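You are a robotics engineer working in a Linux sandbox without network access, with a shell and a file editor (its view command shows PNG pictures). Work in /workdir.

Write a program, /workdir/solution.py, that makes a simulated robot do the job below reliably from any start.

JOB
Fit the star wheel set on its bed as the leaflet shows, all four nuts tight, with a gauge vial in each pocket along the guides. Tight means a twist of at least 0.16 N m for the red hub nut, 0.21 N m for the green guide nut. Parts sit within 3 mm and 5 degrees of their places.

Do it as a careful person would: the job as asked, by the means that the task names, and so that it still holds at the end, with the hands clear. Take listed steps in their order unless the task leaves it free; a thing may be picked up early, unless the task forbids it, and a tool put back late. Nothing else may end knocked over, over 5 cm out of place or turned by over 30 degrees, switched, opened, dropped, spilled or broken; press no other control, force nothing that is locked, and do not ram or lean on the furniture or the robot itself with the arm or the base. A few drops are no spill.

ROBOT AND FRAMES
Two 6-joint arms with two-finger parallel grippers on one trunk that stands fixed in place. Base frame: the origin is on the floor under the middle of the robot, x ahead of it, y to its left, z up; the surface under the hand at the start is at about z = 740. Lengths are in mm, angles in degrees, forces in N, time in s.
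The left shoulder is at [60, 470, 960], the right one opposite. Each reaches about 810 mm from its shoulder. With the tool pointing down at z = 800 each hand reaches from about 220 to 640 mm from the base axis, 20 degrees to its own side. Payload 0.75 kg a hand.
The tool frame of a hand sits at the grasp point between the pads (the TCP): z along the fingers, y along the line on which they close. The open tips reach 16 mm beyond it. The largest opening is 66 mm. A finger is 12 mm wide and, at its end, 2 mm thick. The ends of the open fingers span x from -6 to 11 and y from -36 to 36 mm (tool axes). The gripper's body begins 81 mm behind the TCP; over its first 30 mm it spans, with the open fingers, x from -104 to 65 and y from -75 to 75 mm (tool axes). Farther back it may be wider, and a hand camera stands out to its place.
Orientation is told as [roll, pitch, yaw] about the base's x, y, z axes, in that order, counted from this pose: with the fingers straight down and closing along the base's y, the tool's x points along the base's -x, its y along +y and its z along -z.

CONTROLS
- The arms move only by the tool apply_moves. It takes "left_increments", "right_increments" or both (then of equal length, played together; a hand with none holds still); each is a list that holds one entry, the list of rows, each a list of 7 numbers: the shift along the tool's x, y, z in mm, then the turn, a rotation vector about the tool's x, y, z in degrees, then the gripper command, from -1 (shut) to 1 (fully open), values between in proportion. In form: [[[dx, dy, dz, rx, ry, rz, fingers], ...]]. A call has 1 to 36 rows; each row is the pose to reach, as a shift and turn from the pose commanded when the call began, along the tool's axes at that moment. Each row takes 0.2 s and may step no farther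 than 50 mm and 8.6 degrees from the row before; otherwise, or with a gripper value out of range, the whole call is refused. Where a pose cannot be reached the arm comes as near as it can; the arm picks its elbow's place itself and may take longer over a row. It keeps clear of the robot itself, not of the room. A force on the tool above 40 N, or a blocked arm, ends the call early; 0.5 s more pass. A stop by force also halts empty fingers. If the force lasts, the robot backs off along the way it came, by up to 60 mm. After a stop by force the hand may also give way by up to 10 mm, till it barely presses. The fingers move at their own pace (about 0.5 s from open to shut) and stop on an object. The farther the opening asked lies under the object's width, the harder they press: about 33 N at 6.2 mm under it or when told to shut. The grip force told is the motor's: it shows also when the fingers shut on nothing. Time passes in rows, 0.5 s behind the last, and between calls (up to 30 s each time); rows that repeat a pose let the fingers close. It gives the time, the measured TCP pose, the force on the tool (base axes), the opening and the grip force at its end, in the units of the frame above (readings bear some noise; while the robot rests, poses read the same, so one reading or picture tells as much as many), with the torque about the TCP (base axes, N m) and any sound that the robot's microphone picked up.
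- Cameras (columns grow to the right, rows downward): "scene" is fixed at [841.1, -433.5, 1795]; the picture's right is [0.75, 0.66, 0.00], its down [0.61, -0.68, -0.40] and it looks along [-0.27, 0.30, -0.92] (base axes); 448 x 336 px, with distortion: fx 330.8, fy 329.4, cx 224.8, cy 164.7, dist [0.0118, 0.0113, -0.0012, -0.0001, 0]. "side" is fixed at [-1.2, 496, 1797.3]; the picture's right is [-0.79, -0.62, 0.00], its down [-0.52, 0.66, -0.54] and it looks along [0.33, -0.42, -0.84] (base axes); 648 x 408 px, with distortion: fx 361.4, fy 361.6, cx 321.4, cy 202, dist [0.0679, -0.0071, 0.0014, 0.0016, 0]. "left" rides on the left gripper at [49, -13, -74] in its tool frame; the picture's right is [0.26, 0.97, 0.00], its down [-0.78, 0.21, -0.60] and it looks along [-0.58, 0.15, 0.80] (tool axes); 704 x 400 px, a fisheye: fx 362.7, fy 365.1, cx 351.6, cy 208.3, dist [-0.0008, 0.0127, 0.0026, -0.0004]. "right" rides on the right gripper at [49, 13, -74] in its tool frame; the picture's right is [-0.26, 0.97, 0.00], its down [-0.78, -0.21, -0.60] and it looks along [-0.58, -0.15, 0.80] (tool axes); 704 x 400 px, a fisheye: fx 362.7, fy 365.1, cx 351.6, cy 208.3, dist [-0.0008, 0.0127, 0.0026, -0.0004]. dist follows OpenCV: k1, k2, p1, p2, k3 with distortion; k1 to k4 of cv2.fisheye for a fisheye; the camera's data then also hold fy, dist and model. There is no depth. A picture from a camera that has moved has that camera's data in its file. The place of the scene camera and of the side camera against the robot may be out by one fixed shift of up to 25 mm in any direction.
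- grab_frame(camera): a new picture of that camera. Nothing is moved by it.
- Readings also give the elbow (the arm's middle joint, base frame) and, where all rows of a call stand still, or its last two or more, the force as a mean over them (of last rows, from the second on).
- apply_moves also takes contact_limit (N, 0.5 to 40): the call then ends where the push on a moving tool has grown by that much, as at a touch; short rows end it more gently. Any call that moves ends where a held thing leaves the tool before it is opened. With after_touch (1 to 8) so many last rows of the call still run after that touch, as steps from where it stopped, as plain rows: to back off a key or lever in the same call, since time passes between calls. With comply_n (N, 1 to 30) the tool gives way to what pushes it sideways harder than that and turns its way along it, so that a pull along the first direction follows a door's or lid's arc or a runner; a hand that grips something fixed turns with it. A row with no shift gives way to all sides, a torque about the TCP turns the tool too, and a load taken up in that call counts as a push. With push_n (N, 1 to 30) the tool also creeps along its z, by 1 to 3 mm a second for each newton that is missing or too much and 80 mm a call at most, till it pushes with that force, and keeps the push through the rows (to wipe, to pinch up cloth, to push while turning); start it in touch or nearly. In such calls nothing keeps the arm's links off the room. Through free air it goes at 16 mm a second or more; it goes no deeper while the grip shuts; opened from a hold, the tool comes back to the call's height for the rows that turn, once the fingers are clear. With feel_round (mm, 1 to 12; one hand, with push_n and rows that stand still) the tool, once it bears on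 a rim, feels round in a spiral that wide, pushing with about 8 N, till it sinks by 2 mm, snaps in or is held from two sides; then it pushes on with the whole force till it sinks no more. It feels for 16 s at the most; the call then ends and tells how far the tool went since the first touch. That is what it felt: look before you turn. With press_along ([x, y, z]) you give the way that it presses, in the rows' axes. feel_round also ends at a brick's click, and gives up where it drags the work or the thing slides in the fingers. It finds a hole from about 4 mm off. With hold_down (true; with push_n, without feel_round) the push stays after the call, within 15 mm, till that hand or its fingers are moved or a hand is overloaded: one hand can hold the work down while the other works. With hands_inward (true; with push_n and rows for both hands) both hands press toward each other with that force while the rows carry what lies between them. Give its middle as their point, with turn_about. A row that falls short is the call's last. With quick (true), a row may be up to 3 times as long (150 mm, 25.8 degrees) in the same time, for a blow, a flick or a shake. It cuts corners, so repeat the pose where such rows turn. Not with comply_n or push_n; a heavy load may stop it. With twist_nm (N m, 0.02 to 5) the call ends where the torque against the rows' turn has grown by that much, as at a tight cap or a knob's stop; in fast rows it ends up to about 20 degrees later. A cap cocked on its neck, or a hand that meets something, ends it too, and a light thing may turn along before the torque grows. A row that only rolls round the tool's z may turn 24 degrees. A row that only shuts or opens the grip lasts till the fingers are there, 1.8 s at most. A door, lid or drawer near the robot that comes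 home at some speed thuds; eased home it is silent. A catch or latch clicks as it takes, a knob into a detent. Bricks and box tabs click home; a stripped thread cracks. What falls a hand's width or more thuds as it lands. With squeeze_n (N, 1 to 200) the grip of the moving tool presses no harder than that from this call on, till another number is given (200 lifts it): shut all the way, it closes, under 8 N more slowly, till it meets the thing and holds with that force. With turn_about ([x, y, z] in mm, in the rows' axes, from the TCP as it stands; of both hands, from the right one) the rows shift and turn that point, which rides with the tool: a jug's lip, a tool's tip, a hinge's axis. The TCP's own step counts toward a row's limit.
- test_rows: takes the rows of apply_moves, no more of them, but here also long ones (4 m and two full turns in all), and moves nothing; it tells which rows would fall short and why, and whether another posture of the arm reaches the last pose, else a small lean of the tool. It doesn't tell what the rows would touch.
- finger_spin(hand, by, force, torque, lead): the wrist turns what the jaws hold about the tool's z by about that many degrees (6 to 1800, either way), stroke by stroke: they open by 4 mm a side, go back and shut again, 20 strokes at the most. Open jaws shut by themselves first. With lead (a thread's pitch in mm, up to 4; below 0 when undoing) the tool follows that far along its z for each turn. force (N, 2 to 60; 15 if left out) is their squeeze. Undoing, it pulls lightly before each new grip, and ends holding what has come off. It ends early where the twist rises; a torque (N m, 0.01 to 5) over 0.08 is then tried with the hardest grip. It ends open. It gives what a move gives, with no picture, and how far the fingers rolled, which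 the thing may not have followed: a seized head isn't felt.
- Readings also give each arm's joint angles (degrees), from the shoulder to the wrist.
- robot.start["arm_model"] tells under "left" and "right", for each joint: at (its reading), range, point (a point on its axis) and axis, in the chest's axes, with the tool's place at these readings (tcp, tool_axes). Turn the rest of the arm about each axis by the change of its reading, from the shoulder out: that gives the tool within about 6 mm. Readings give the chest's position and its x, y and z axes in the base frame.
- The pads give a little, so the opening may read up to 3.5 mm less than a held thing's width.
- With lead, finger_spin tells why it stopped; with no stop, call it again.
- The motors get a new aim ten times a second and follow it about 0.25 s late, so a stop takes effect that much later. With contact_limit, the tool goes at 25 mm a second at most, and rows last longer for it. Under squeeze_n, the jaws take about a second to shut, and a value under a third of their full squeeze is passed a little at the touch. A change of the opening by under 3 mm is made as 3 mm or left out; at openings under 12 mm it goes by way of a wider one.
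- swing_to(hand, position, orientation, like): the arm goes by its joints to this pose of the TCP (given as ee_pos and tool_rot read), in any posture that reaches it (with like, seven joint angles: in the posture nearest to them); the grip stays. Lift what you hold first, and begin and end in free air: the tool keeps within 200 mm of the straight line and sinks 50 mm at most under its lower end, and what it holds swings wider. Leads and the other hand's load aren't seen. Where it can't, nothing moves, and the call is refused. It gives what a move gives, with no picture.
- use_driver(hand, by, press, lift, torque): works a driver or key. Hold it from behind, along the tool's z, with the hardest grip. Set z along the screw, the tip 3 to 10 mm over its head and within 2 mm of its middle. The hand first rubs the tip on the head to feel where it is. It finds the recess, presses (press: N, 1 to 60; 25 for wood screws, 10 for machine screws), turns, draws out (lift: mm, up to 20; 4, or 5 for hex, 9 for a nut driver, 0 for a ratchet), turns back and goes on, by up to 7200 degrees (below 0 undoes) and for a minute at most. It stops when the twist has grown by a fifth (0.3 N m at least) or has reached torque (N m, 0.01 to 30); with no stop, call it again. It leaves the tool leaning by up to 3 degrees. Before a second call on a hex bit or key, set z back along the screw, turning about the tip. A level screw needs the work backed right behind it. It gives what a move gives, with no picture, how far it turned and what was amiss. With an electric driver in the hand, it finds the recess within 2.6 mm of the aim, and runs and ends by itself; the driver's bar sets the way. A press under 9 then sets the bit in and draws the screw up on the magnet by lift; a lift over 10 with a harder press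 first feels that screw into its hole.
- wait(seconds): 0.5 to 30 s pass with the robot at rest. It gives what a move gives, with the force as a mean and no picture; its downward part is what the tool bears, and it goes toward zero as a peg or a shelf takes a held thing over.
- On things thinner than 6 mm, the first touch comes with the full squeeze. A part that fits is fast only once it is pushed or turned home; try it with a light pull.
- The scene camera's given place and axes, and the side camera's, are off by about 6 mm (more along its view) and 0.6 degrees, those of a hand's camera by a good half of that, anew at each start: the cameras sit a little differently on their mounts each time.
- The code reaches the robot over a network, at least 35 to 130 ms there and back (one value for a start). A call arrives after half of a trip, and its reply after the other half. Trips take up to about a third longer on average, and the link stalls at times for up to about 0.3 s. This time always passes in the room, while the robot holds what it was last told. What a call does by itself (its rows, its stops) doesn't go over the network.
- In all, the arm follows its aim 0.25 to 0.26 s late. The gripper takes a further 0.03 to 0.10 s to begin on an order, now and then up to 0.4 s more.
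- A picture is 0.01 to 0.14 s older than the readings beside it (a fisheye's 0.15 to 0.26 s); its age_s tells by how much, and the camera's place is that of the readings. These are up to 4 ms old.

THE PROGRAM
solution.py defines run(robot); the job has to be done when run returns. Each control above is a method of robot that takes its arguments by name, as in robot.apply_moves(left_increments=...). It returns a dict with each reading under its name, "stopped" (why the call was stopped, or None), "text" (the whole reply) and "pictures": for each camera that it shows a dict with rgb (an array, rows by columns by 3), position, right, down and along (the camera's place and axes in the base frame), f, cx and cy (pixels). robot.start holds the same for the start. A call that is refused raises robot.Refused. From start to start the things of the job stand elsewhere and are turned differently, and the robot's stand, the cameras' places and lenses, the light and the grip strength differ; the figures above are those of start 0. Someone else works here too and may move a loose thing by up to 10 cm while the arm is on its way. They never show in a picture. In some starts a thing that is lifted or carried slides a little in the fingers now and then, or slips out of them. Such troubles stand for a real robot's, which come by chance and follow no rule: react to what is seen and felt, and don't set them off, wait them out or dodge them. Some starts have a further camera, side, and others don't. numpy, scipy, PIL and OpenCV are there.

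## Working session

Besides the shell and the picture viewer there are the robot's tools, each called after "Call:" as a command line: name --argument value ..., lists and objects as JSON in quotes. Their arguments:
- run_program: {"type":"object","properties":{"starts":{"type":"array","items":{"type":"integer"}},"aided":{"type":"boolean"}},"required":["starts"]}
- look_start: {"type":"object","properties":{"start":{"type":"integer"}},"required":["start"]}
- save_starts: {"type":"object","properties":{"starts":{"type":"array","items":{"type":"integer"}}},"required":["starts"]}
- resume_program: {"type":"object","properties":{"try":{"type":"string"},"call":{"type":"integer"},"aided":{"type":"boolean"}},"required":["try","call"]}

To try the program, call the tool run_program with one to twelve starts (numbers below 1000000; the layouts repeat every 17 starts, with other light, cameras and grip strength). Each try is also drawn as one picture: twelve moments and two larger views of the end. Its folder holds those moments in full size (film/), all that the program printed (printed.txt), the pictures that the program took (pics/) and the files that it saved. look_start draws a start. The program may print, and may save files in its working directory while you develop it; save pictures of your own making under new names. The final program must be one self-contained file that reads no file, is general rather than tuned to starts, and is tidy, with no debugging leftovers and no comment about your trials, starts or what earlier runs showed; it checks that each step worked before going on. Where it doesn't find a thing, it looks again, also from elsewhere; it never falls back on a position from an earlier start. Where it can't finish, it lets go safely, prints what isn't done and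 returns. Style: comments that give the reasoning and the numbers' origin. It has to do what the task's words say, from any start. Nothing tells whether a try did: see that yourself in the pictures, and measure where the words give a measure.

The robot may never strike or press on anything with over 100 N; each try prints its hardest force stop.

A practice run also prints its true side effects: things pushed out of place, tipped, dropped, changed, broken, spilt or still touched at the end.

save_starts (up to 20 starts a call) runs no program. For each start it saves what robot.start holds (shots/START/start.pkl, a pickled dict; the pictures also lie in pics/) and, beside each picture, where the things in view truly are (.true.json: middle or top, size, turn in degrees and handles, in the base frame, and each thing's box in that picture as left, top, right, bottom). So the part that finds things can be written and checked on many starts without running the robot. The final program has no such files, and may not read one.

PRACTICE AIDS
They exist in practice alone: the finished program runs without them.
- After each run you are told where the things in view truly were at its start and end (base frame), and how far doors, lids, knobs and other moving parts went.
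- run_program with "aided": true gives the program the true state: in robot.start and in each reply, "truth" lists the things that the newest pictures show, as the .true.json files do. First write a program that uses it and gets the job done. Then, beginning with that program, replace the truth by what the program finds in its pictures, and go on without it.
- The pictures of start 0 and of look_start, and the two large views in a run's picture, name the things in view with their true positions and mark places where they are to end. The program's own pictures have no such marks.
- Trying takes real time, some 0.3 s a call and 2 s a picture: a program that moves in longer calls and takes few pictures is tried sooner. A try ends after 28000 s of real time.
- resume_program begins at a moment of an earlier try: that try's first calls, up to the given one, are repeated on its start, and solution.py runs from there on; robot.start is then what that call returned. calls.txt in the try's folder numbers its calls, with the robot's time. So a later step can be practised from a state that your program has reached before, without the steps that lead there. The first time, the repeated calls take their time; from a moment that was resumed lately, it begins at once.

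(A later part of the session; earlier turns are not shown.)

```bash
cd /workdir && cat src/80_plans.py src/85_seats.py src/40_parts.py
```

```text
# ---------------------------------------------------------------------------------------------
# Planning how a part gets to its seat.  The bed lies at the end of both arms' reach, where the
# hand has to lean far, and a part keeps the lean it was taken with.  So it may have to be put
# down on the way, to be taken anew or by the other hand.
# ---------------------------------------------------------------------------------------------

# place: in the bed's frame.  The part is threaded on at the height entry above it, and may be let
# go from the height loose down.  It may go on askew by the angles in tilts.
Seat = namedtuple("Seat", "name kind place entry loose tilts")

LEANS = (8, 18, 26, 32, 38, 44, 50, 54, 58, 62, 66)
# Against a part that lies on its side or its head; turned a quarter, the hand leans by -30 to 60 degrees.
UPSET_LEANS = (-120, -105, -90, -75, -60, 75, 90, 105, 120, 135, 150)
# Points of the pads to put on a part's middle.  Those at the very tips give reach, at a price.
PADS = (((3.3, 0, 10), 0.0), ((1, 0, 13.5), 1.5), ((0, 0, 15), 3.0), ((0, 0, 17), 7.0))
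PAD = np.array(PADS[0][0])
GAPE = 13.0  # how much wider than a part the fingers open
CLEAR = TABLE + 105  # parts are carried with their undersides above this


def grasps(kind, upset):
    """The tool's poses in a part's frame, and their prices."""
    if kind.name == "guide":
        # Taken across its width, it hangs the worse the farther from its middle that is.
        bites = [(87 * heading(angle), angle + 90 * side, 3 * heading(angle)[1] ** 2, math.radians(side * angle % 90) * 87)
                 for size in range(20, 80, 8) for angle in (size, -size) for side in (1, -1)]
    else:
        # The pads lie flat on a nut when they point 30 degrees off a lobe; lying, it offers only the other way.
        phases = {90: range(0, 90, 15), 60: [0 if upset else 30]}.get(kind.period, [0])
        bites = [(0 * Z, phase, 0, 0) for phase in phases]
    tools, prices = [], []
    for lean in LEANS + upset * UPSET_LEANS:
        for pad, price in PADS if abs(lean) >= 50 and (kind.width < 26 or upset) else PADS[:1]:
            lowest_corner = tool_axes(0, lean)[2] @ (np.array([FINGER[-1, 2], 0, FINGER[-1, 0]]) - pad)
            for spot, phase, more, behind in bites:
                tools.append(tool_for(pad, spot + max(kind.grip, kind.floor - lowest_corner) * Z, phase, lean))
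                # The nearest hole behind the fingers tells how a guide lies; the camera sees 36 mm back.
                prices.append(price + more + min(1, (lean / 70) ** 2) + 2 * (behind * heading(lean)[0] > 36))
    return np.array(tools), np.array(prices)


def drawn_back(tools, by, up):
    return shifted(tools @ pose(-by * Z), up * Z)


def close_by(tools):
    return drawn_back(tools, 20, 8)


def afar(tools):
    """Where the hand looks at what it is to take: the camera sees little below the fingers' line."""
    return drawn_back(tools, 65, 14)


class Station:
    """A place to take or leave a part, with the cost for each arm, grasp and way it may lie."""

    def __init__(self, route, place, ways, prices=0.0, taking=True):
        self.route, self.place, self.ways, self.taking = route, place, ways, taking
        places = place @ ways
        tools = places @ route.tools[:, None]
        over = shifted(tools, (CLEAR - places[:, 2, 3, None]) * Z)
        # The fingers are to point downward and to close level.
        prices = np.where((tools[..., 2, 2] < -0.1) & (np.abs(tools[..., 2, 1]) < 0.2), prices + 50 * tools[..., 2, 1] ** 2, np.inf)
        costs = []
        for arm in route.arms:
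            read = arm.reading_for(tools)
            cost = strain(read, route.leeway)
            for other in (arm.reading_for(poses, read[..., 3]) for poses in ([over, afar(tools)] if taking else [over])):
                cost = np.where(other[..., 4] * read[..., 4] > 0, np.maximum(cost, strain(other, route.leeway)), np.inf)
            costs.append(cost + prices)
        self.costs = np.array(costs).reshape(-1, len(ways))  # a row for each arm and grasp: a hold
        self.costs += route.whim * route.dice.random(self.costs.shape)
        self.checked = np.zeros(self.costs.shape, bool)

    def best(self, hold):
        """The arm, the grasp and the way the part lies that suit a hold best."""
        arm, grasp = divmod(hold, len(self.route.tools))
        return self.route.arms[arm], self.route.tools[grasp], self.ways[self.costs[hold].argmin()]

    def check(self, hold):
        """Adds the crowding to a hold's best way, which is slow; tells if that changed nothing."""
        way = self.costs[hold].argmin()
        if self.checked[hold, way]:
            return True
        arm, grasp, turned = self.best(hold)
        place = self.place @ turned
        tool = place @ grasp
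        over = shifted(tool, (CLEAR - place[2, 3]) * Z)
        tools = [tool, between(tool, over, 0.2)]
        if self.taking:
            tools += [close_by(tool), drawn_back(tool, 42, 11), afar(tool), between(afar(tool), over, 0.3)]
        points, margins = self.route.clouds[arm]
        margins = margins * (1 - 0.6 * self.route.leeway)
        crowding = self.route.clutter.crowding((points, margins), tools, [(self.route.part.kind, place)])
        if self.taking and crowding < np.inf:
            # Another thing may stand between the camera and what the fingers are to close on.
            sight = np.linspace((close_by(tool) @ arm.camera.local)[:3, 3], moved(tool, PAD), 12)
            crowding += 2 * (self.route.clutter.distance(sight, table=False).min() < 4)
        self.costs[hold, way] += crowding
        self.checked[hold, way] = True
        return crowding == 0


def turnings(period, step):
    """The turns that leave a part looking the same."""
    return np.array([upright(0, 0, 0, angle) for angle in np.arange(0, 360, period or step)])


def on_side(yaw, tilt=90):
    """The axes of a part that has tipped over this way."""
    return about(2, yaw) @ about(1, tilt)


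def resting(kind, place):
    """The pose that a part takes when it is left on the table, on its foot or on its side."""
    axis = place[:3, 2]
    level_axis = Z if tilt_of(place) < 45 else unit(axis * (1, 1, 0))
    axes = Rotation.align_vectors(level_axis, axis)[0].as_matrix() @ place[:3, :3]
    return pose((*place[:2, 3], TABLE - (kind.shape.edges[:, :3] @ axes[2]).min()), axes)


class Route:
    """The cheapest way to a seat for a part that is loose or held; an upset part is only stood up.

    A whim shakes the costs by that much, so that what has failed is not tried in the same way again.
    """

    RELAY = 7.0  # the price of putting a part down once more

    def __init__(self, world, part, seat, whim=0):
        self.world, self.part, self.arms = world, part, world.arms
        self.whim, self.dice = whim, np.random.default_rng(whim)
        self.clutter = world.clutter(part)
        self.clouds = {arm: hand_cloud(arm, part.kind.width + GAPE) for arm in self.arms}
        self.tools, prices = grasps(part.kind, part.is_upset())
        holders = [arm.held is part for arm in self.arms]
        # A part never sits in the fingers quite as planned, and is not to be put down for that.
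        self.leeway = float(any(holders))
        if any(holders):
            self.tools, prices = np.r_[self.tools, [inverse(part.local)]], np.r_[prices, np.inf]
            self.origin = None
            self.in_hand = np.where(np.outer(holders, np.isinf(prices)), 0, np.inf).ravel()
        else:
            self.origin = Station(self, part.pose(), turnings(part.kind.period, 6))
        self.prices = np.tile(prices, len(self.arms)) + whim * self.dice.random(len(self.arms) * len(prices))
        turns, stands = turnings(part.kind.period, 15), [about(2, yaw) for yaw in range(0, part.kind.period or 1, 30)]
        if part.is_upset():
            self.goal = Station(self, pose(), np.vstack([place @ turns for place in self.free_places(stands)]))
            stands = [on_side(yaw) for yaw in range(0, 360, 45)]
        else:
            self.goal = self.seat_station(seat)
        self.cost, self.hold, self.target = self.search([])
        if self.cost > self.RELAY:
            self.cost, self.hold, self.target = self.search([Station(self, place, turns) for place in self.free_places(stands)])

    def seat_station(self, seat):
        kind = seat.kind
        turns = turnings(0 if "nut" in kind.name else kind.period, 3)
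        heights = np.linspace(0, seat.loose, 1 + math.ceil(seat.loose / 5))
        ways, prices = [], []
        for tilt in seat.tilts:
            # It tilts about the fingers' closing line, and that is the same for all its grasps.
            askew = pose(axes=turn(-tilt * heading(azimuth_of(self.tools[-1]) + 90)))
            for height in heights:
                ways += list(pose(height * Z) @ turns @ askew)
                prices += [0.12 * height + 0.3 * tilt] * len(turns)
        return Station(self, self.world.bed.pose() @ seat.place, np.array(ways), np.array(prices), taking=False)

    def free_places(self, stands):
        """For the part with each of these axes, among the spots where the set was found lying."""
        kind, places = self.part.kind, []
        for (x, y), axes in product(self.world.spots(70 if len(stands) > 2 else 45), stands):
            place = resting(kind, pose((x, y, 0), axes))
            points = level(moved(place, kind.shape.edges[::12, :3])[:, :2], TABLE + 5)
            if self.world.on_table(points) and self.clutter.distance(points, table=False).min() > 18:
                places.append(place)
        return places

    def search(self, relays):
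        """The cost, the first hold and the first station of the best route by up to two relays."""
        table = np.array([station.costs.min(1) for station in relays]).reshape(-1, len(self.prices))
        while True:
            # onward[k][hold]: what is left to pay with that hold and k relays.
            onward, steps = [self.goal.costs.min(1)], []
            for _ in range(2 if relays else 0):
                retaken = table + self.prices + onward[-1]
                left = table + retaken.min(1)[:, None] + self.RELAY
                steps.append((left, retaken))
                onward.append(left.min(0))
            totals = np.array(onward) + (self.origin.costs.min(1) + self.prices if self.origin else self.in_hand)
            count, first = np.unravel_index(totals.argmin(), totals.shape)
            if np.isinf(totals.min()):
                return np.inf, None, None
            hold, stops, visited = first, [(self.origin, first)] if self.origin else [], []
            for left, retaken in steps[:count][::-1]:
                visited.append(left[:, hold].argmin())
                stops.append((relays[visited[-1]], hold))
                hold = retaken[visited[-1]].argmin()
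                stops.append((relays[visited[-1]], hold))
            if all([station.check(hold) for station, hold in stops + [(self.goal, hold)]]):
                return totals.min(), first, relays[visited[0]] if visited else self.goal
            for k in visited:
                table[k] = relays[k].costs.min(1)


def seats():
    """The seats in the leaflet's order; within one of its steps the farthest comes first."""
    def seat(name, kind, at, z, top, loose=0, tilts=(0,)):
        return Seat(name, KINDS[kind], pose((*at[:2], z)), top - z, loose, tilts)

    hub, posts = 0 * Z, list(zip(("middle", "left", "right"), POSTS))
    return [
        seat("the collar", "collar", hub, 0, SHAFT_TOP, 10),
        seat("the lower guide", "guide", hub, 12, POST_TOP, 10),
        seat("the lower wheel", "wheel", hub, 12, SHAFT_TOP, 10),
        *(seat(f"the {name} spacer", "spacer", at, 22, POST_TOP, 33, (0, 4, 8, 12, 16)) for name, at in posts),
        seat("the upper guide", "guide", hub, 34, POST_TOP, 10),
        seat("the upper wheel", "wheel", hub, 34, SHAFT_TOP, 5),
        *(seat(f"the {name} green nut", "green nut", at, 51.5, POST_TOP, 3, (0, 4, 8)) for name, at in posts),
        seat("the red nut", "red nut", hub, 64, SHAFT_TOP),
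        *(seat(f"the vial at {angle} degrees", "vial", 58 * heading(angle), 0, 44, 17) for angle in (22.5, -22.5, 67.5, -67.5))]


# ---------------------------------------------------------------------------------------------
# The set and the hand.  All sizes are measured on them in pictures of the hand cameras.
# ---------------------------------------------------------------------------------------------

TABLE = 740.0
WALLS = 640.0  # they stand this far to the left and to the right of the robot's middle
# The bed's frame lies on the plate under the shaft, x toward the middle post.
PLATE, PLATE_ENDS = 12.0, (-80.2, 114.6)  # its thickness, and from where to where it goes along x
POSTS = [88 * heading(angle) for angle in (0, 90, -90)]
POST_TOP, SHAFT_TOP = 60.0, 72.0
BED = Shape(Solid(box(*PLATE_ENDS, -120, 120), [(1, 0.6 - PLATE), (1, -0.6)]),
            Solid(box(-1, 1, -1, 1), [(7, 0), (7, 47.6), (4.3, 55)]),
            lathe([(3.5, 55), (3.5, SHAFT_TOP)]),
            *(lathe(profile, at=post[:2]) for post in POSTS
              for profile in ([(10, 0), (10, 12)], [(4, 12), (4, 42.3)], [(3.5, 42.3), (3.5, POST_TOP)])))


def wheel_shape():
    """A disc of radius 64 with eight pockets of radius 16 on radius 58, a boss and a square hole."""
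    lip = math.degrees(math.acos((64 ** 2 + 58 ** 2 - 16 ** 2) / (2 * 64 * 58)))
    mouth = math.degrees(math.acos((16 ** 2 + 58 ** 2 - 64 ** 2) / (2 * 16 * 58)))
    outline = []
    for angle in np.arange(22.5, 360, 45):
        outline += [arc(64, angle - 45 + lip, angle - lip, count=4)[:-1],
                    arc(16, angle + 180 + mouth, angle + 180 - mouth, 58 * heading(angle)[:2], 15)[:-1]]
    square = [box(-7.4, 7.4, -7.4, 7.4)]
    return Shape(Solid(np.vstack(outline), [(1, 0), (1, 10)], square), Solid(arc(22), [(1, 10), (1, 22)], square))


def nut_shape(radius, bevel):
    """A knob with six lobes, the first along x, on a round foot; its top is bevelled from a height."""
    outline = arc(1, count=72) * (1 + 0.07 * np.cos(np.arange(72) * np.pi / 6))[:, None]
    return Shape(lathe([(10.6, 0), (10.6, 8.1)]), lathe([(6.9, 26), (6.9, 26.2)]),
                 Solid(outline, [(radius - 1.4, 8.1), (radius, 9.8), (radius, bevel), (radius - 1.8, 26)]))


WHEEL = wheel_shape()
GUIDE = Shape(Solid(np.vstack([arc(100, -99, 99, count=60), arc(74, 99, -99, count=60)]), [(1, 0), (1, 10)],
                    [arc(4.5, middle=post[:2], count=24) for post in POSTS]))
COLLAR = Shape(lathe([(21, 0), (21, 12)], bore=10.7))
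SPACER = Shape(lathe([(9.5, 0), (10, 1), (10, 11), (9.5, 12)], bore=4.5))
RED_NUT, GREEN_NUT = nut_shape(20.2, 24.2), nut_shape(13.7, 22.6)
VIAL = Shape(lathe([(14, 0), (15, 1.5), (15, 42), (13.6, 48.7), (8.4, 52.7), (8.4, 58.5)]), lathe([(9.8, 58.5), (9.8, 62)]))

# Cuts through a finger from its root to its tip: z, then x from and to, then y from and to,
# counted outward from half the opening.
FINGER = np.array([(-81, -29, 14, 9, 24), (-67, -29, 26.5, 7.8, 22.7), (-60, -27, 30, 7.1, 22.6), (-53, -25, 29.5, 6.5, 22.4),
                   (-46, -22.6, 25, 5.8, 22.4), (-38, -19.9, 19.8, 5.1, 22.4), (15.3, -1.7, 8.3, 0.25, 2)])
# The corners of the gripper's body, as the task gives them, and of the wrist behind it.
HAND_CORNERS = np.vstack([level(box(-104, 65, -75, 75), -81), level(box(-104, 65, -75, 75), -130), level(box(-45, 45, -45, 45), -245)])


def finger_rings(opening, side):
    return np.array([level(box(x0, x1, *sorted(side * (opening / 2 + np.array([y0, y1])))), z) for z, x0, x1, y0, y1 in FINGER])


class Fingers:
    """The fingers as a shape: the outlines of their wedges, and what they hide."""

    def __init__(self, opening):
        edges = np.vstack([wall(finger_rings(opening, side)[-2:], 0.5) for side in (-1, 1)])
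        self.opening, self.edges, self.sharp = opening, edges[edges[:, 2] > -30], False

    contours = Shape.contours

    def hides(self, eye, points):
        x, y, z = np.linspace(points, eye, 80).T
        x0, x1, y0, y1 = (np.interp(z, FINGER[:, 0], column) for column in FINGER.T[1:])
        aside = np.abs(y) - self.opening / 2
        # A held part sinks into the pads by up to a millimetre.
        return ((z < FINGER[-1, 0]) & (x > x0 + 0.3) & (x < x1 - 0.3) & (aside > y0 + 1) & (aside < y1 - 0.3)).any(1)


def finger_mask(view, tool, opening):
    """The pixels that the fingers cover, the tool's pose being given in the camera."""
    mask = np.zeros(view.blind.shape, np.uint8)
    for side in (-1, 1):
        rings = finger_rings(opening, side)
        rings = np.concatenate([rings[:-2], np.linspace(rings[-2], rings[-1], 8)])
        for pair in zip(rings, rings[1:]):
            rim = np.linspace(pair, np.roll(pair, 1, 1), 5).reshape(-1, 3)
            cv2.fillConvexPoly(mask, cv2.convexHull(np.round(view.pixels(moved(tool, rim))).astype(np.int32)), 1)
    return cv2.dilate(mask, cv2.getStructuringElement(cv2.MORPH_ELLIPSE, (7, 7))) > 0
```

```bash
cd /workdir && cat dev/h.py dev/spy.py dev/y7.py dev/n1.py; cat /tmp/tw3.py
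```

```text
# ======== development harness ========
import sys,pickle,io,base64,time,traceback,zlib
np.set_printoptions(precision=2,suppress=True,linewidth=220)
OUT=open('out.txt','w',buffering=1)
def say(*a): print(*a,file=OUT)
class Proxy:
    def __init__(s,r,n=0): s.r=r; s.n=n; s.start=r.start; s.Refused=r.Refused; s.last=r.start; s.truth=r.start.get('truth'); s.t=r.start.get('t',0)
    def __getattr__(s,k):
        f=getattr(s.r,k)
        def g(**kw):
            s.n+=1; r=f(**kw); s.last=r; s.truth=r.get('truth',s.truth); s.t=r.get('t',s.t)
            for key in r:
                if 'sound' in key or 'hear' in key: say('  SOUND',s.n,key,r[key])
            if r.get('stopped'): say('  STOP',s.n,r['stopped'])
            return r
        return g
NAMES={'star wheel':'wheel','curved guide':'guide','gauge vial':'vial','red hub nut':'red nut','green guide nut':'green nut','post spacer':'spacer','shaft collar':'collar'}
def tp(t):
    W=upright(*t['centre'][:2],t['foot_top_z'][0],t['yaw'])
    return W@upright(0,0,0,90)@pose((-42.2,0,0)) if t['name']=='curved guide' else W@upright(0,0,0,30) if 'nut' in t['name'] else W
def truths(robot):
    T=robot.truth or []
    return [t for t in (T['things'] if isinstance(T,dict) else T) if t['name'] in NAMES]
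def tnear(W,thing):
    T=[t for t in truths(W.robot) if NAMES[t['name']]==thing.kind.name]
    if not T: return None
    t=min(T,key=lambda t:length(tp(t)[:3,3]-thing.pose()[:3,3])); return (t['centre'],t['foot_top_z'],t['yaw'],t['tilt'])
def snap(W,arm,view,tag,sc=1.5):
    im=cv2.resize(view.rgb[...,::-1],None,fx=sc,fy=sc,interpolation=cv2.INTER_CUBIC).copy(); back=inverse(arm.camera.pose())
    th=[(t.shape,back@t.pose()) for t in W.things]
    for k,(s,f) in enumerate(th):
        p,_=sighted(view,s,f,[t for j,t in enumerate(th) if j!=k and length(t[1][:3,3]-f[:3,3])<200],400)
        if len(p):
            for u,v in view.pixels(moved(f,p))[::2]: cv2.circle(im,(int(((u+.5)*sc-.5)*16),int(((v+.5)*sc-.5)*16)),10,(255,0,255),-1,cv2.LINE_AA,4)
    cv2.imwrite(f's{W.robot.n:04d}_{tag}.jpg',im[::-1,::-1],[cv2.IMWRITE_JPEG_QUALITY,88])
def _named():
    d={'kind:'+k:v for k,v in KINDS.items()}; d.update({'shape:'+k:v.shape for k,v in KINDS.items()}); return d
def checkpoint(W,name,extra=None):
    W.arms[0].rest(); ids={id(v):k for k,v in _named().items()}; ids[id(W.robot)]='robot'
    class P(pickle.Pickler):
        def persistent_id(s,o): return 'class:'+o.__name__ if isinstance(o,type) and globals().get(o.__name__) is o and o.__module__==World.__module__ else ids.get(id(o))
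        def reducer_override(s,o):
            if type(o).__module__==World.__module__ and not isinstance(o,type):
                return (tuple.__new__,(type(o),tuple(o))) if isinstance(o,tuple) else (object.__new__,(type(o),),o.__dict__)
            return NotImplemented
    b=io.BytesIO(); P(b).dump((W,extra)); open(f'ck_{name}_{W.robot.n}.txt','w').write(f"\nCK=({W.robot.n},'{base64.b64encode(zlib.compress(b.getvalue())).decode()}')\n"); say('checkpoint',name,W.robot.n)
def restore(robot):
    P=Proxy(robot,CK[0]); d=_named(); d['robot']=P
    class U(pickle.Unpickler):
        def persistent_load(s,k): return globals()[k[6:]] if k.startswith('class:') else d[k]
    return U(io.BytesIO(zlib.decompress(base64.b64decode(CK[1])))).load()
def guarded(f):
    def run(robot):
        try: f(robot)
        except Exception: say(traceback.format_exc())
    return run

# ---- logging wrappers
def _wrap(cls,name,before=None,after=None):
    f=getattr(cls,name)
    def g(s,*a,**k):
        if before: before(s,*a,**k)
        r=f(s,*a,**k)
        if after: after(s,r,*a,**k)
        return r
    setattr(cls,name,g)
G={'W':None,'view':None,'log':[],'seat':None}
def desc(st,hold):
    arm,g,way=st.best(hold); T=st.place@way@g
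    return f"{arm.side[0]} T{tilt_of(st.place@way):.0f} g{180-tilt_of(g):.0f} ({(st.place@way)[0,3]:.0f},{(st.place@way)[1,3]:.0f}) L{180-tilt_of(T):.0f} a{wrap(azimuth_of(T)-arm.azimuth_to(T[:3,3])):.0f} h{way[2,3]%740:.0f} c{st.costs[hold].min():.1f} q{np.round(arm.reading_for(T)[1:5]).astype(int).tolist()}"
def r1(v): return '['+' '.join('%.1f'%x for x in np.ravel(v))+']'
def flush():
    if G['view']:
        arm,v,n=G['view']; say(f'   look {n}',' | '.join(G['log'])); G['log']=[]; G['view']=None
        G['snap'](arm,v,n)
        if G.get('view2'): a,v,n=G['view2']; G['view2']=None; _keep(a); G['snap'](a,v,n)
def _snap(arm,view,n,sc=1.25):
    W=G['W']; im=cv2.resize(view.rgb[...,::-1],None,fx=sc,fy=sc,interpolation=cv2.INTER_CUBIC).copy(); back=inverse(G['cam'])
    th=[(s,back@f) for s,f in G['poses']]
    for k,(s,f) in enumerate(th):
        if length(f[:3,3])>330: continue
        p,_=sighted(view,s,f,[t for j,t in enumerate(th) if j!=k and length(t[1][:3,3]-f[:3,3])<200],200)
        if len(p):
            for u,v in view.pixels(moved(f,p))[::2]: cv2.circle(im,(int(((u+.5)*sc-.5)*16),int(((v+.5)*sc-.5)*16)),10,(255,0,255),-1,cv2.LINE_AA,4)
    cv2.imwrite(f's{n:04d}.jpg',im[::-1,::-1],[cv2.IMWRITE_JPEG_QUALITY,85])
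G['snap']=_snap
def _keep(arm): G['cam']=arm.camera.pose(); G['poses']=[(t.shape,t.pose()) for t in G['W'].things]
def _looked(s,v): G['view']=(s,v,s.robot.n); _keep(s)
_wrap(Arm,'look',lambda s:G.update(view2=G['view']) if G['view'] and G['view'][0] is not s and not G['log'] else flush(),_looked)
_match=World.match
def match(s,arm,view,thing,shape=None):
    f,*sl=_match(s,arm,view,thing,shape); nm=thing.kind.name.replace(' nut','N') if hasattr(thing,'kind') else 'fingers'
    if f is not None:
        if shape is None and G.get('fits') is not None:
            back=inverse(arm.camera.pose())
            if G.get('lastview') is not view: G['lastview']=view; pickle.dump(('view',s.robot.n,cv2.imencode('.png',view.rgb)[1],np.packbits(view.blind),view.focal,view.centre,view.dist),G['fits'])
            pickle.dump(('fit',thing.kind.name,thing is arm.held,f.pose,f.support.mean(),[(o.kind.name,back@o.pose()) for o in s.things if o is not thing]),G['fits']); G['fits'].flush()
        d=gap(inverse(inverse(arm.camera.pose())@thing.pose())@f.pose,pose())
        G['log'].append(f'{nm}{"*" if thing is arm.held else "#" if thing.parent not in (None,s.bed) else ""} {f.support.mean():.2f} n{len(f.support)} x{f.state@f.state:.0f}'+(' '+r1(d) if not getattr(thing,'seat',0) or np.abs(d).max()>1 else ''))
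    elif not getattr(thing,'seat',0): G['log'].append(nm+' none')
    return (f,*sl)
World.match=match
_wrap(World,'observe',None,lambda s,r,arm,*a,**k:_keep(arm))
def rel(arm):
    W=G['W']; p=arm.held; seat=G['seat']
    if p is None or seat is None: return ''
    T=inverse(W.bed.pose()@seat.place)@p.pose()
    if length(T[:2,3])>30: return ''
    a=azimuth_of(arm.tool.pose())-yaw_of(W.bed.pose()); R=about(2,-a)
    return f'rel {r1(R@T[:3,3])} tilt {r1((R@T[:3,2])[:2]*57.3)}'+(f' yaw {wrap(yaw_of(T),p.kind.period):.1f}' if p.kind.name in('guide','wheel') else '')
def _played(s,r,*a,**k):
    x=rel(s)
    if x: say(f'     n{s.robot.n}',x,'lag %.2f'%(s.command-s.read)[1],'q1 %.1f'%s.read[1],'f',r1(s.force),'w',s.opening)
_wrap(Arm,'play',lambda *a,**k:flush(),_played)
_wrap(Arm,'_swing',lambda *a,**k:flush())
def _take(s,route): flush(); say(f'TAKE n{s.world.robot.n} t{s.world.robot.t:.0f} {route.part.kind.name} cost {route.cost:.1f} p{route.prices[route.hold]:.1f}',desc(route.origin,route.hold),'->',desc(route.target,route.hold))
def _taken(s,r,route):
    flush(); arm,grasp,way=route.origin.best(route.hold); p=route.part; A=inverse(p.local); B=grasp; R=about(2,-azimuth_of(B))
    say('  hold err',r1(R@(moved(A,PAD)-moved(B,PAD))),r1(R@gap(A,B)[3:]),'w',arm.opening,'truth',tnear(s.world,p))
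_wrap(Handling,'take',_take,_taken)
_wrap(Handling,'relay',lambda s,route:say(f'PUT n{s.world.robot.n} t{s.world.robot.t:.0f}',desc(route.target,route.hold)))
def _thread(s,H,route,seat): flush(); G['seat']=seat; say(f'THREAD n{H.world.robot.n} t{H.world.robot.t:.0f} {seat.name} entry {seat.entry:.1f}',desc(route.goal,route.hold))
def trel(s):
    W=G['W']; t=tnear(W,s.part)
    if not t or s.part.kind.name=='guide': return ''
    hub=np.array([614.4 if W.bed.pose()[0,3]>590 else 564.4,30.2,752]); d=np.array(t[0])-hub-s.seat.place[:3,3]-s.part.kind.height/2*Z
    return 'TRUE '+r1(about(2,-azimuth_of(s.arm.tool.pose()))@d)+' %s'%t[3]
def _threaded(s,r): flush(); G['seat']=None; say('  LET GO')
_wrap(Threading,'__init__',_thread); _wrap(Threading,'run',None,_threaded)
_wrap(Threading,'look',None,lambda s,r,give:(flush(),say('       >',rel(s.arm),'top %.1f'%s.height(),trel(s))))
_call0=Arm._call
def _call(s,c,**k):
    before=s.read.copy()
    try: _call0(s,c,**k)
    finally:
        t=s.robot.last.get('text','')
        if 'out of reach' in t or 'short' in t: say('  SHORT',s.robot.n,[l for l in t.split('\n') if 'reach' in l or 'short' in l])
        if G.get('moves') is not None: pickle.dump((s.robot.n,s.side,before,s.read,s.command,s.held and s.held.kind.name,s.force,s.torque,s.opening,G['seat'] is not None),G['moves']); G['moves'].flush()
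Arm._call=_call
G['moves']=open('moves.pkl','wb'); G['fits']=open('fits.pkl','wb')
def tr(W,p):
    t=tnear(W,p); return (t[1][0],t[2]) if t else (0,0)
def w2(T):
    arm=T.arm; a=azimuth_of(arm.tool.pose()); y=tr(T.world,T.nut)[1]
    return f"{r1(T.offset())} a{wrap(a-T.azimuth):.0f} ph{wrap(y-a,60):.0f} y{y:.0f} w{arm.opening} f{(about(2,-a)@arm.force)[0]:.0f} q{arm.read[1]:.1f},{arm.read[3]:.0f},{arm.read[4]:.0f}"
def _tlook(s,r,tool):
    G['log']=[x for x in G['log'] if 'N ' in x and float(x.split()[1])<.6][-1:]; x=' '.join(G['log']); G['log']=[]
    if s.offset()[2]>30: G['snap'](*G['view'])
    G['view']=None; b=tr(s.world,s.nut); say(f'  L{int(s.offset()[2]>30)} n{s.world.robot.n} t{s.world.robot.t:.0f} {b} h {s.height():.1f} ye {wrap(yaw_of(s.nut.pose())-b[1]-30,60):.0f} {r1(s.offset())} {x}')
_wrap(Tightening,'look',None,_tlook)
_wrap(Tightening,'take_stance',None,lambda s,r,*a:say(f'TIGHT n{s.world.robot.n} {s.nut.kind.name} {s.arm.side} stance',s.stance,r1(s.arm.reading_for(s.tool(s.stance[0]))),tr(s.world,s.nut)))
_wrap(Tightening,'embrace',None,lambda s,r:say('  EMB',w2(s)))
_wrap(Tightening,'run',lambda s:G.update(T=s,y0=tr(s.world,s.nut)[1]),lambda s,r:(G.update(T=None),say(f'  TIGHTENED t{s.world.robot.t:.0f} {s.nut.kind.name} short of stop {wrap(tr(s.world,s.nut)[1]-G["y0"]):.0f}')))
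_wrap(Arm,'set_grip',lambda s,o,**k:G.get('T') and s.grip==0 and say('     end',w2(G['T'])),lambda s,r,o,**k:G.get('T') and o==0 and say('     shut',w2(G['T'])))

@contextmanager
def reported():
    try: yield
    except Trouble as e:
        flush(); G['seat']=None; G['T']=None; say('TROUBLE',G['W'].robot.n,e); print('n%d'%G['W'].robot.n,e)
_wrap(World,'lose',lambda s,t:t.kind.name!='collar' and G['log'].append('LOSE '+t.kind.name) if not G.get('spot') else None)
def _spotted(s,r,arm,view):
    G['spot']=False; new=[t for t in s.world.things if t not in G['had']]
    G['log']=G['log'][:G['nlog']]+[f'NEW {t.kind.name} {r1(t.pose()[:2,3])} {yaw_of(t.pose()):.0f} T{tilt_of(t.pose()):.0f} mid {r1(moved(t.pose(),t.kind.height/2*Z))} {tnear(s.world,t)}' for t in new]; _keep(arm)
_wrap(Survey,'spot',lambda s,a,v:G.update(spot=True,had=list(s.world.things),nlog=len(G['log'])),_spotted)
_wrap(Job,'get_bearings',None,lambda s,r:(flush(),say('BEARINGS t%.0f'%s.world.robot.t,len(s.world.things),r1(s.world.bed.pose()[:3,3]),'%.1f'%yaw_of(s.world.bed.pose()),[r1(a.joints.offsets) for a in s.world.arms]),checkpoint(s.world,'s0')))
_wrap(Job,'inspect',None,lambda s,r,p,seat,h:(flush(),say('  INSPECT',r1(gap(p.local,seat.place)[:5]))))
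_wrap(Job,'check_seat',None,lambda s,r,p,seat:(flush(),say('  SEATED t%.0f'%s.world.robot.t,seat.name,tnear(s.world,p)),'nut' in seat.name and checkpoint(s.world,'on%d'%[x.name for x in seats()].index(seat.name))))
_wrap(Job,'complete',None,lambda s,r,seat:r and checkpoint(s.world,'s%d'%(1+[x.name for x in seats()].index(seat.name))))
_wrap(Job,'review',None,lambda s,r:(flush(),say('REVIEW',[x.name for x in r])))

@guarded
def run(robot):
    if 'CK' in globals():
        W,_=restore(robot); J=Job.__new__(Job); J.world=W; J.handling=Handling(W); J.survey=Survey(J.handling); J.get_bearings=lambda:True
        for t in W.things+W.missing: t.share=0.0
        S=seats(); done={t.seat.name:t for t in W.things if t.seat}
        for s in S:
            if s.name in done: done[s.name].seat=s
        J.left=S[globals().get('FROM',len(done)):globals().get('TO',16)]
    else: J=Job(Proxy(robot)); J.left=J.left[:globals().get('TO',16)]
    G['W']=J.world; J.run(); flush()

def stroke(T,force,to,dip=0.0,frm=None):
    arm,lever=T.arm,length((T.nut.pose()-T.arm.shoulder)[:2,3])
    bias=np.eye(6)[0]*(force*lever/T.WAIST+np.sign(force)*math.degrees(T.GAP/lever))
    out=arm.path(T.tool(T.stance[0] if frm is None else frm,dip/2),step=7)
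    pull=arm.path(T.tool(to,-dip/2),step=3,start=out[-1])
    arm.follow([*out,*spaced([out[-1],out[-1]+bias,out[-1]+bias],0.3 if abs(force)<5 else 1.0),*(pull+bias),pull[-1]+bias])
    o=T.offset(); f=about(2,-T.azimuth)@arm.force
    arm.follow(spaced([pull[-1]+bias,pull[-1]],1.5))
    return o,f
def ph(T): return wrap(tr(T.world,T.nut)[1]-T.azimuth,60)
def rubstance(T):
    def price(far,reads): return 0.3*strain(reads+1.5*np.eye(6)[1]).sum()-0.8*far if reads[:,4].min()>8 else np.inf
    T.take_stance(2*(T.radius+T.GAP),price,(0,18,35))
@guarded
def run(robot):
    import os
    J=Job(Proxy(robot)); W=G['W']=J.world; J.get_bearings(); mode=int(abs(robot.start['left_ee_pos'][0])*10)%3; say('MODE',mode,os.getcwd())
    seat=seats()[8]
    if mode==2:
        global grasps
        g0=grasps
        def grasps(kind,upset):
            t,p=g0(kind,upset); return upright(0,0,0,30)@t,p+9*(p>2.9)
    route=J.fetch(seat,0); part=route.part; Threading(J.handling,route,seat).run(); J.check_seat(part,seat)
    T=Tightening(J.handling,part,seat); G['T']=T
    rubstance(T); T.look(T.lookout()); y0=tr(W,part)[1]; say('Y0',y0,'ph %.0f'%ph(T))
    if mode==1:
        for to in (-2,-4,-6,-8,-10,-12):
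            o,f=stroke(T,-3,to,frm=min(T.stance[0],to+4)); T.look(T.lookout()); say('BACK',to,r1(o),r1(f),tr(W,part),'ph %.0f'%ph(T))
            if wrap(tr(W,part)[1]-y0)>23: break
    y1=tr(W,part)[1]
    T.run_down(); say('RUN',wrap(tr(W,part)[1]-y0),wrap(tr(W,part)[1]-y1),'ph %.0f'%ph(T))
    T.tighten(); say('TWISTED',wrap(tr(W,part)[1]-y0),wrap(tr(W,part)[1]-y1),'ph %.0f'%ph(T)); checkpoint(W,'tw')
    rubstance(T)
    for F in (10,14,18,22,26,26,30):
        with reported():
            o,f=stroke(T,F,T.back); T.look(T.tool(T.back)); say('HARD',F,r1(o),r1(f),wrap(tr(W,part)[1]-y0),wrap(tr(W,part)[1]-y1),'ph %.0f'%ph(T))
    flush()
import glob,re,sys,numpy as np
w=lambda a,p=360:(a+p/2)%p-p/2
R={}
for f in sorted(sum([glob.glob(f'runs/{r}_start*/out.txt') for r in sys.argv[1:]],[])):
    L=open(f).read().split('\n'); k=0; cur=None; idx=-1
    for l in L:
        m=re.match(r'TIGHT n\d+ (\w+) nut (\w+) stance \((\S+), (\S+)\).*\((\S+), (\S+)\)$',l)
        if m:
            k+=1
            if float(m[5])>(800 if m[1]=='green' else 812): y0=float(m[6]); k=1
            if k%2==0: y1=float(m[6]); cur=[]; far=m[3]; az=None; col=m[1]+m[2]
        m=re.match(r'\s+(EMB|shut|end) \[(\S+) (\S+) (\S+)\] a(\S+) ph(\S+) y(\S+) w(\S+)',l)
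        if m and cur is not None:
            if m[1]=='shut': s=m
            if m[1]=='end': cur.append(f'a{s[5]}>{m[5]} ph{s[6]}>{m[6]} w{m[8]}'); az=w(float(m[7])-float(m[6])-float(m[5]),60); y2=float(m[7])
        if 'TIGHTENED' in l and cur:
            idx+=1; R.setdefault(idx,[]).append(f'{f[5:8]}/{f[14:17]} far{far} y0 {w(y0-az,60):.0f} rub {w(y1-y0):.0f} end {w(y2-y0):.0f} | '+' | '.join(cur)); cur=None
for k in R: print(k); print('\n'.join(R[k]))
```

```bash
cd /workdir && python /tmp/tw3.py 044 | cut -c1-330; ls runs/044_start106 | grep -v jpg
```

```text
0
044/105 far9 y0 1 rub -5 end -16 | a-4>-20 ph1>6 w25.3 | a-4>-21 ph-10>5 w25.3 | a-4>-20 ph-11>5 w25.3
044/106 far1 y0 -3 rub 2 end -5 | a2>-4 ph-3>-2 w24.8 | a2>-4 ph-9>-2 w24.8 | a2>-4 ph-9>-2 w25.0 | a2>-5 ph-9>-3 w25.0
044/107 far9 y0 -3 rub -5 end -16 | a-7>-22 ph-1>3 w25.3 | a-7>-22 ph-12>4 w25.3 | a-7>-23 ph-12>4 w25.2
044/108 far-1 y0 0 rub 2 end -6 | a2>-5 ph-1>1 w24.8 | a2>-5 ph-6>-1 w24.8 | a2>-5 ph-8>-1 w24.8 | a2>-5 ph-8>-1 w24.8
044/111 far1 y0 -6 rub -3 end -6 | a4>-10 ph-13>-1 w24.6 | a4>-10 ph-15>-2 w24.6
044/112 far1 y0 -2 rub -4 end -7 | a2>-5 ph-8>-3 w24.7 | a2>-6 ph-10>-2 w24.7 | a2>-6 ph-11>-3 w25.0
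044/114 far1 y0 0 rub -65 end -71 | a4>-12 ph-9>1 w24.6 | a4>-12 ph-14>1 w24.6 | a3>-11 ph-13>-0 w24.6
044/115 far1 y0 4 rub -8 end -15 | a4>-12 ph-8>2 w24.9 | a4>-10 ph-13>1 w24.9 | a4>-12 ph-13>1 w24.9
044/116 far8 y0 1 rub -5 end -19 | a-6>-21 ph2>6 w25.4 | a-6>-22 ph-9>5 w25.2 | a-5>-21 ph-11>3 w25.2
044/117 far1 y0 -2 rub -2 end -7 | a3>-7 ph-6>-1 w24.8 | a2>-7 ph-10>-1 w24.8 | a2>-8 ph-11>-1 w24.8
044/118 far1 y0 0 rub -4 end -10 | a3>-9 ph-6>1 w24.8 | a3>-10 ph-11>0 w24.8 | a2>-10 ph-12>0 w24.8
1
044/105 far9 y0 -1 rub -4 end -19 | a-6>-25 ph1>6 w25.6 | a-6>-26 ph-13>6 w25.6 | a-6>-21 ph-14>1 w25.1
044/106 far9 y0 0 rub -6 end -22 | a-10>-29 ph4>10 w26.3 | a20>-6 ph19>-15 w27.3 | a20>-6 ph19>-16 w27.2
044/107 far9 y0 -3 rub -5 end -15 | a-5>-20 ph-2>2 w25.1 | a-5>-20 ph-13>2 w25.1 | a-5>-20 ph-13>2 w25.1
044/108 far9 y0 3 rub -7 end -21 | a-10>-25 ph5>8 w25.7 | a-10>-25 ph-7>7 w25.7 | a-10>-25 ph-8>7 w25.7
044/111 far9 y0 0 rub -7 end -20 | a-9>-24 ph2>5 w25.6 | a-9>-24 ph-10>4 w25.6 | a-9>-24 ph-10>4 w25.3
044/112 far9 y0 0 rub -5 end -21 | a-10>-25 ph5>6 w25.7 | a-10>-26 ph-9>6 w25.5 | a-10>-26 ph-10>5 w25.5
044/114 far9 y0 0 rub -6 end -20 | a-10>-25 ph4>6 w25.7 | a-9>-25 ph-10>5 w25.7 | a-9>-24 ph-10>4 w25.4
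044/115 far9 y0 -1 rub -6 end -21 | a-10>-25 ph4>6 w25.6 | a-10>-24 ph-10>4 w25.3 | a20>-6 ph20>-16 w27.6
044/116 far9 y0 -3 rub -4 end -16 | a-5>-21 ph-0>3 w25.0 | a-5>-21 ph-11>2 w25.0 | a-5>-21 ph-12>2 w25.0
044/117 far9 y0 1 rub -6 end -20 | a-9>-25 ph3>6 w25.5 | a-10>-25 ph-9>6 w25.5 | a-10>-25 ph-9>6 w25.5
044/118 far9 y0 0 rub -5 end -20 | a-10>-25 ph4>6 w25.6 | a-10>-30 ph-8>10 w26.4 | a-10>-29 ph-9>9 w26.4
2
044/105 far9 y0 -27 rub -7 end -26 | a20>-5 ph6>13 w27.0 | a1>-24 ph7>-29 w28.5 | a-1>-23 ph7>30 w27.7
044/106 far9 y0 -23 rub -4 end -32 | a20>-5 ph13>18 w27.9 | a8>-17 ph6>24 w27.8 | a2>-21 ph6>28 w27.9 | a-0>-22 ph7>27 w27.8
044/107 far9 y0 -27 rub -9 end -28 | a18>-7 ph6>13 w27.0 | a-1>-25 ph6>-30 w28.6 | a-1>-26 ph7>-29 w28.6
044/108 far9 y0 -19 rub -3 end -32 | a20>-5 ph18>27 w28.4 | a15>-10 ph7>21 w28.1 | a5>-19 ph6>-30 w28.1 | a3>-22 ph8>-29 w27.7
044/111 far9 y0 1 rub -8 end -25 | a-10>-29 ph4>8 w26.2 | a-10>-30 ph-11>6 w26.2 | a20>-6 ph17>-18 w27.5
044/112 far9 y0 -18 rub -9 end -30 | a20>-5 ph12>22 w28.3 | a11>-13 ph6>28 w27.8 | a7>-18 ph8>-30 w27.8 | a6>-19 ph6>-29 w27.3
044/114 far9 y0 -14 rub -4 end -29 | a-10>-30 ph-7>2 w25.4 | a21>-4 ph12>22 w28.1 | a12>-13 ph6>-29 w28.5 | a11>-14 ph7>-29 w28.5
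044/115 far9 y0 -21 rub -8 end -30 | a20>-5 ph10>20 w28.1 | a8>-17 ph7>27 w28.1 | a4>-21 ph6>-29 w27.2 | a3>-21 ph7>-30 w26.0
044/116 far9 y0 -28 rub -6 end -28 | a20>-5 ph6>12 w26.7 | a-2>-24 ph8>30 w26.7 | a-1>-23 ph7>27 w28.1
044/117 far9 y0 -22 rub -4 end -28 | a20>-5 ph14>23 w28.3 | a12>-13 ph7>25 w28.3 | a5>-20 ph6>-30 w26.9 | a4>-21 ph6>-29 w28.3
044/118 far9 y0 -21 rub -5 end -30 | a20>-5 ph13>21 w28.2 | a11>-14 ph5>25 w28.3 | a3>-22 ph7>-28 w28.4 | a3>-22 ph7>-29 w27.0
3
044/105 far9 y0 1 rub 0 end -1 | a-6>-29 ph6>28 w42.0 | a-6>-29 ph5>29 w42.0
044/106 far9 y0 -1 rub 0 end -1 | a-7>-33 ph7>-28 w42.5 | a-6>-31 ph6>29 w41.9
044/107 far9 y0 26 rub 12 end 0 | a20>-6 ph18>-28 w42.4 | a20>-6 ph6>-28 w42.4 | a20>-5 ph6>-29 w42.3
044/108 far9 y0 15 rub 0 end 0 | a7>-18 ph8>-27 w42.2 | a7>-17 ph7>-28 w41.6
044/111 far9 y0 23 rub 9 end 0 | a20>-5 ph12>28 w42.2 | a17>-8 ph6>-29 w42.6 | a16>-9 ph7>-28 w42.2
044/112 far9 y0 21 rub -1 end -1 | a14>-11 ph6>-29 w41.6 | a14>-11 ph6>-29 w42.4
044/114 far9 y0 20 rub 9 end 0 | a20>-4 ph9>24 w41.7 | a14>-11 ph6>-29 w40.6 | a14>-11 ph6>-29 w42.1
044/115 far9 y0 27 rub 8 end 0 | a20>-5 ph15>-28 w42.6 | a20>-5 ph7>-28 w42.4 | a20>-5 ph6>-28 w42.6
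044/116 far9 y0 -30 rub 11 end 0 | a-10>-31 ph-8>7 w37.8 | a20>-6 ph16>-25 w42.4 | a20>-6 ph10>-23 w41.8 | a20>-6 ph9>-24 w41.6
044/117 far8 y0 21 rub 9 end 0 | a20>-5 ph9>26 w42.3 | a15>-11 ph6>-29 w42.3 | a14>-11 ph6>-28 w42.3
044/118 far9 y0 18 rub 11 end 0 | a20>-5 ph9>24 w42.1 | a11>-14 ph7>-27 w42.4 | a12>-14 ph7>-28 w42.2
calls.txt
ck_on10_858.txt
ck_on11_1019.txt
ck_on8_543.txt
ck_on9_710.txt
ck_s0_82.txt
ck_s10_815.txt
ck_s11_978.txt
ck_s12_1122.txt
ck_s13_1170.txt
ck_s14_1239.txt
ck_s15_1283.txt
ck_s16_1331.txt
ck_s1_130.txt
ck_s2_175.txt
ck_s3_223.txt
ck_s4_277.txt
ck_s5_351.txt
ck_s6_399.txt
ck_s7_453.txt
ck_s8_496.txt
ck_s9_672.txt
film
film.png
fits.pkl
moves.pkl
out.txt
pics
printed.txt
solution.py
```

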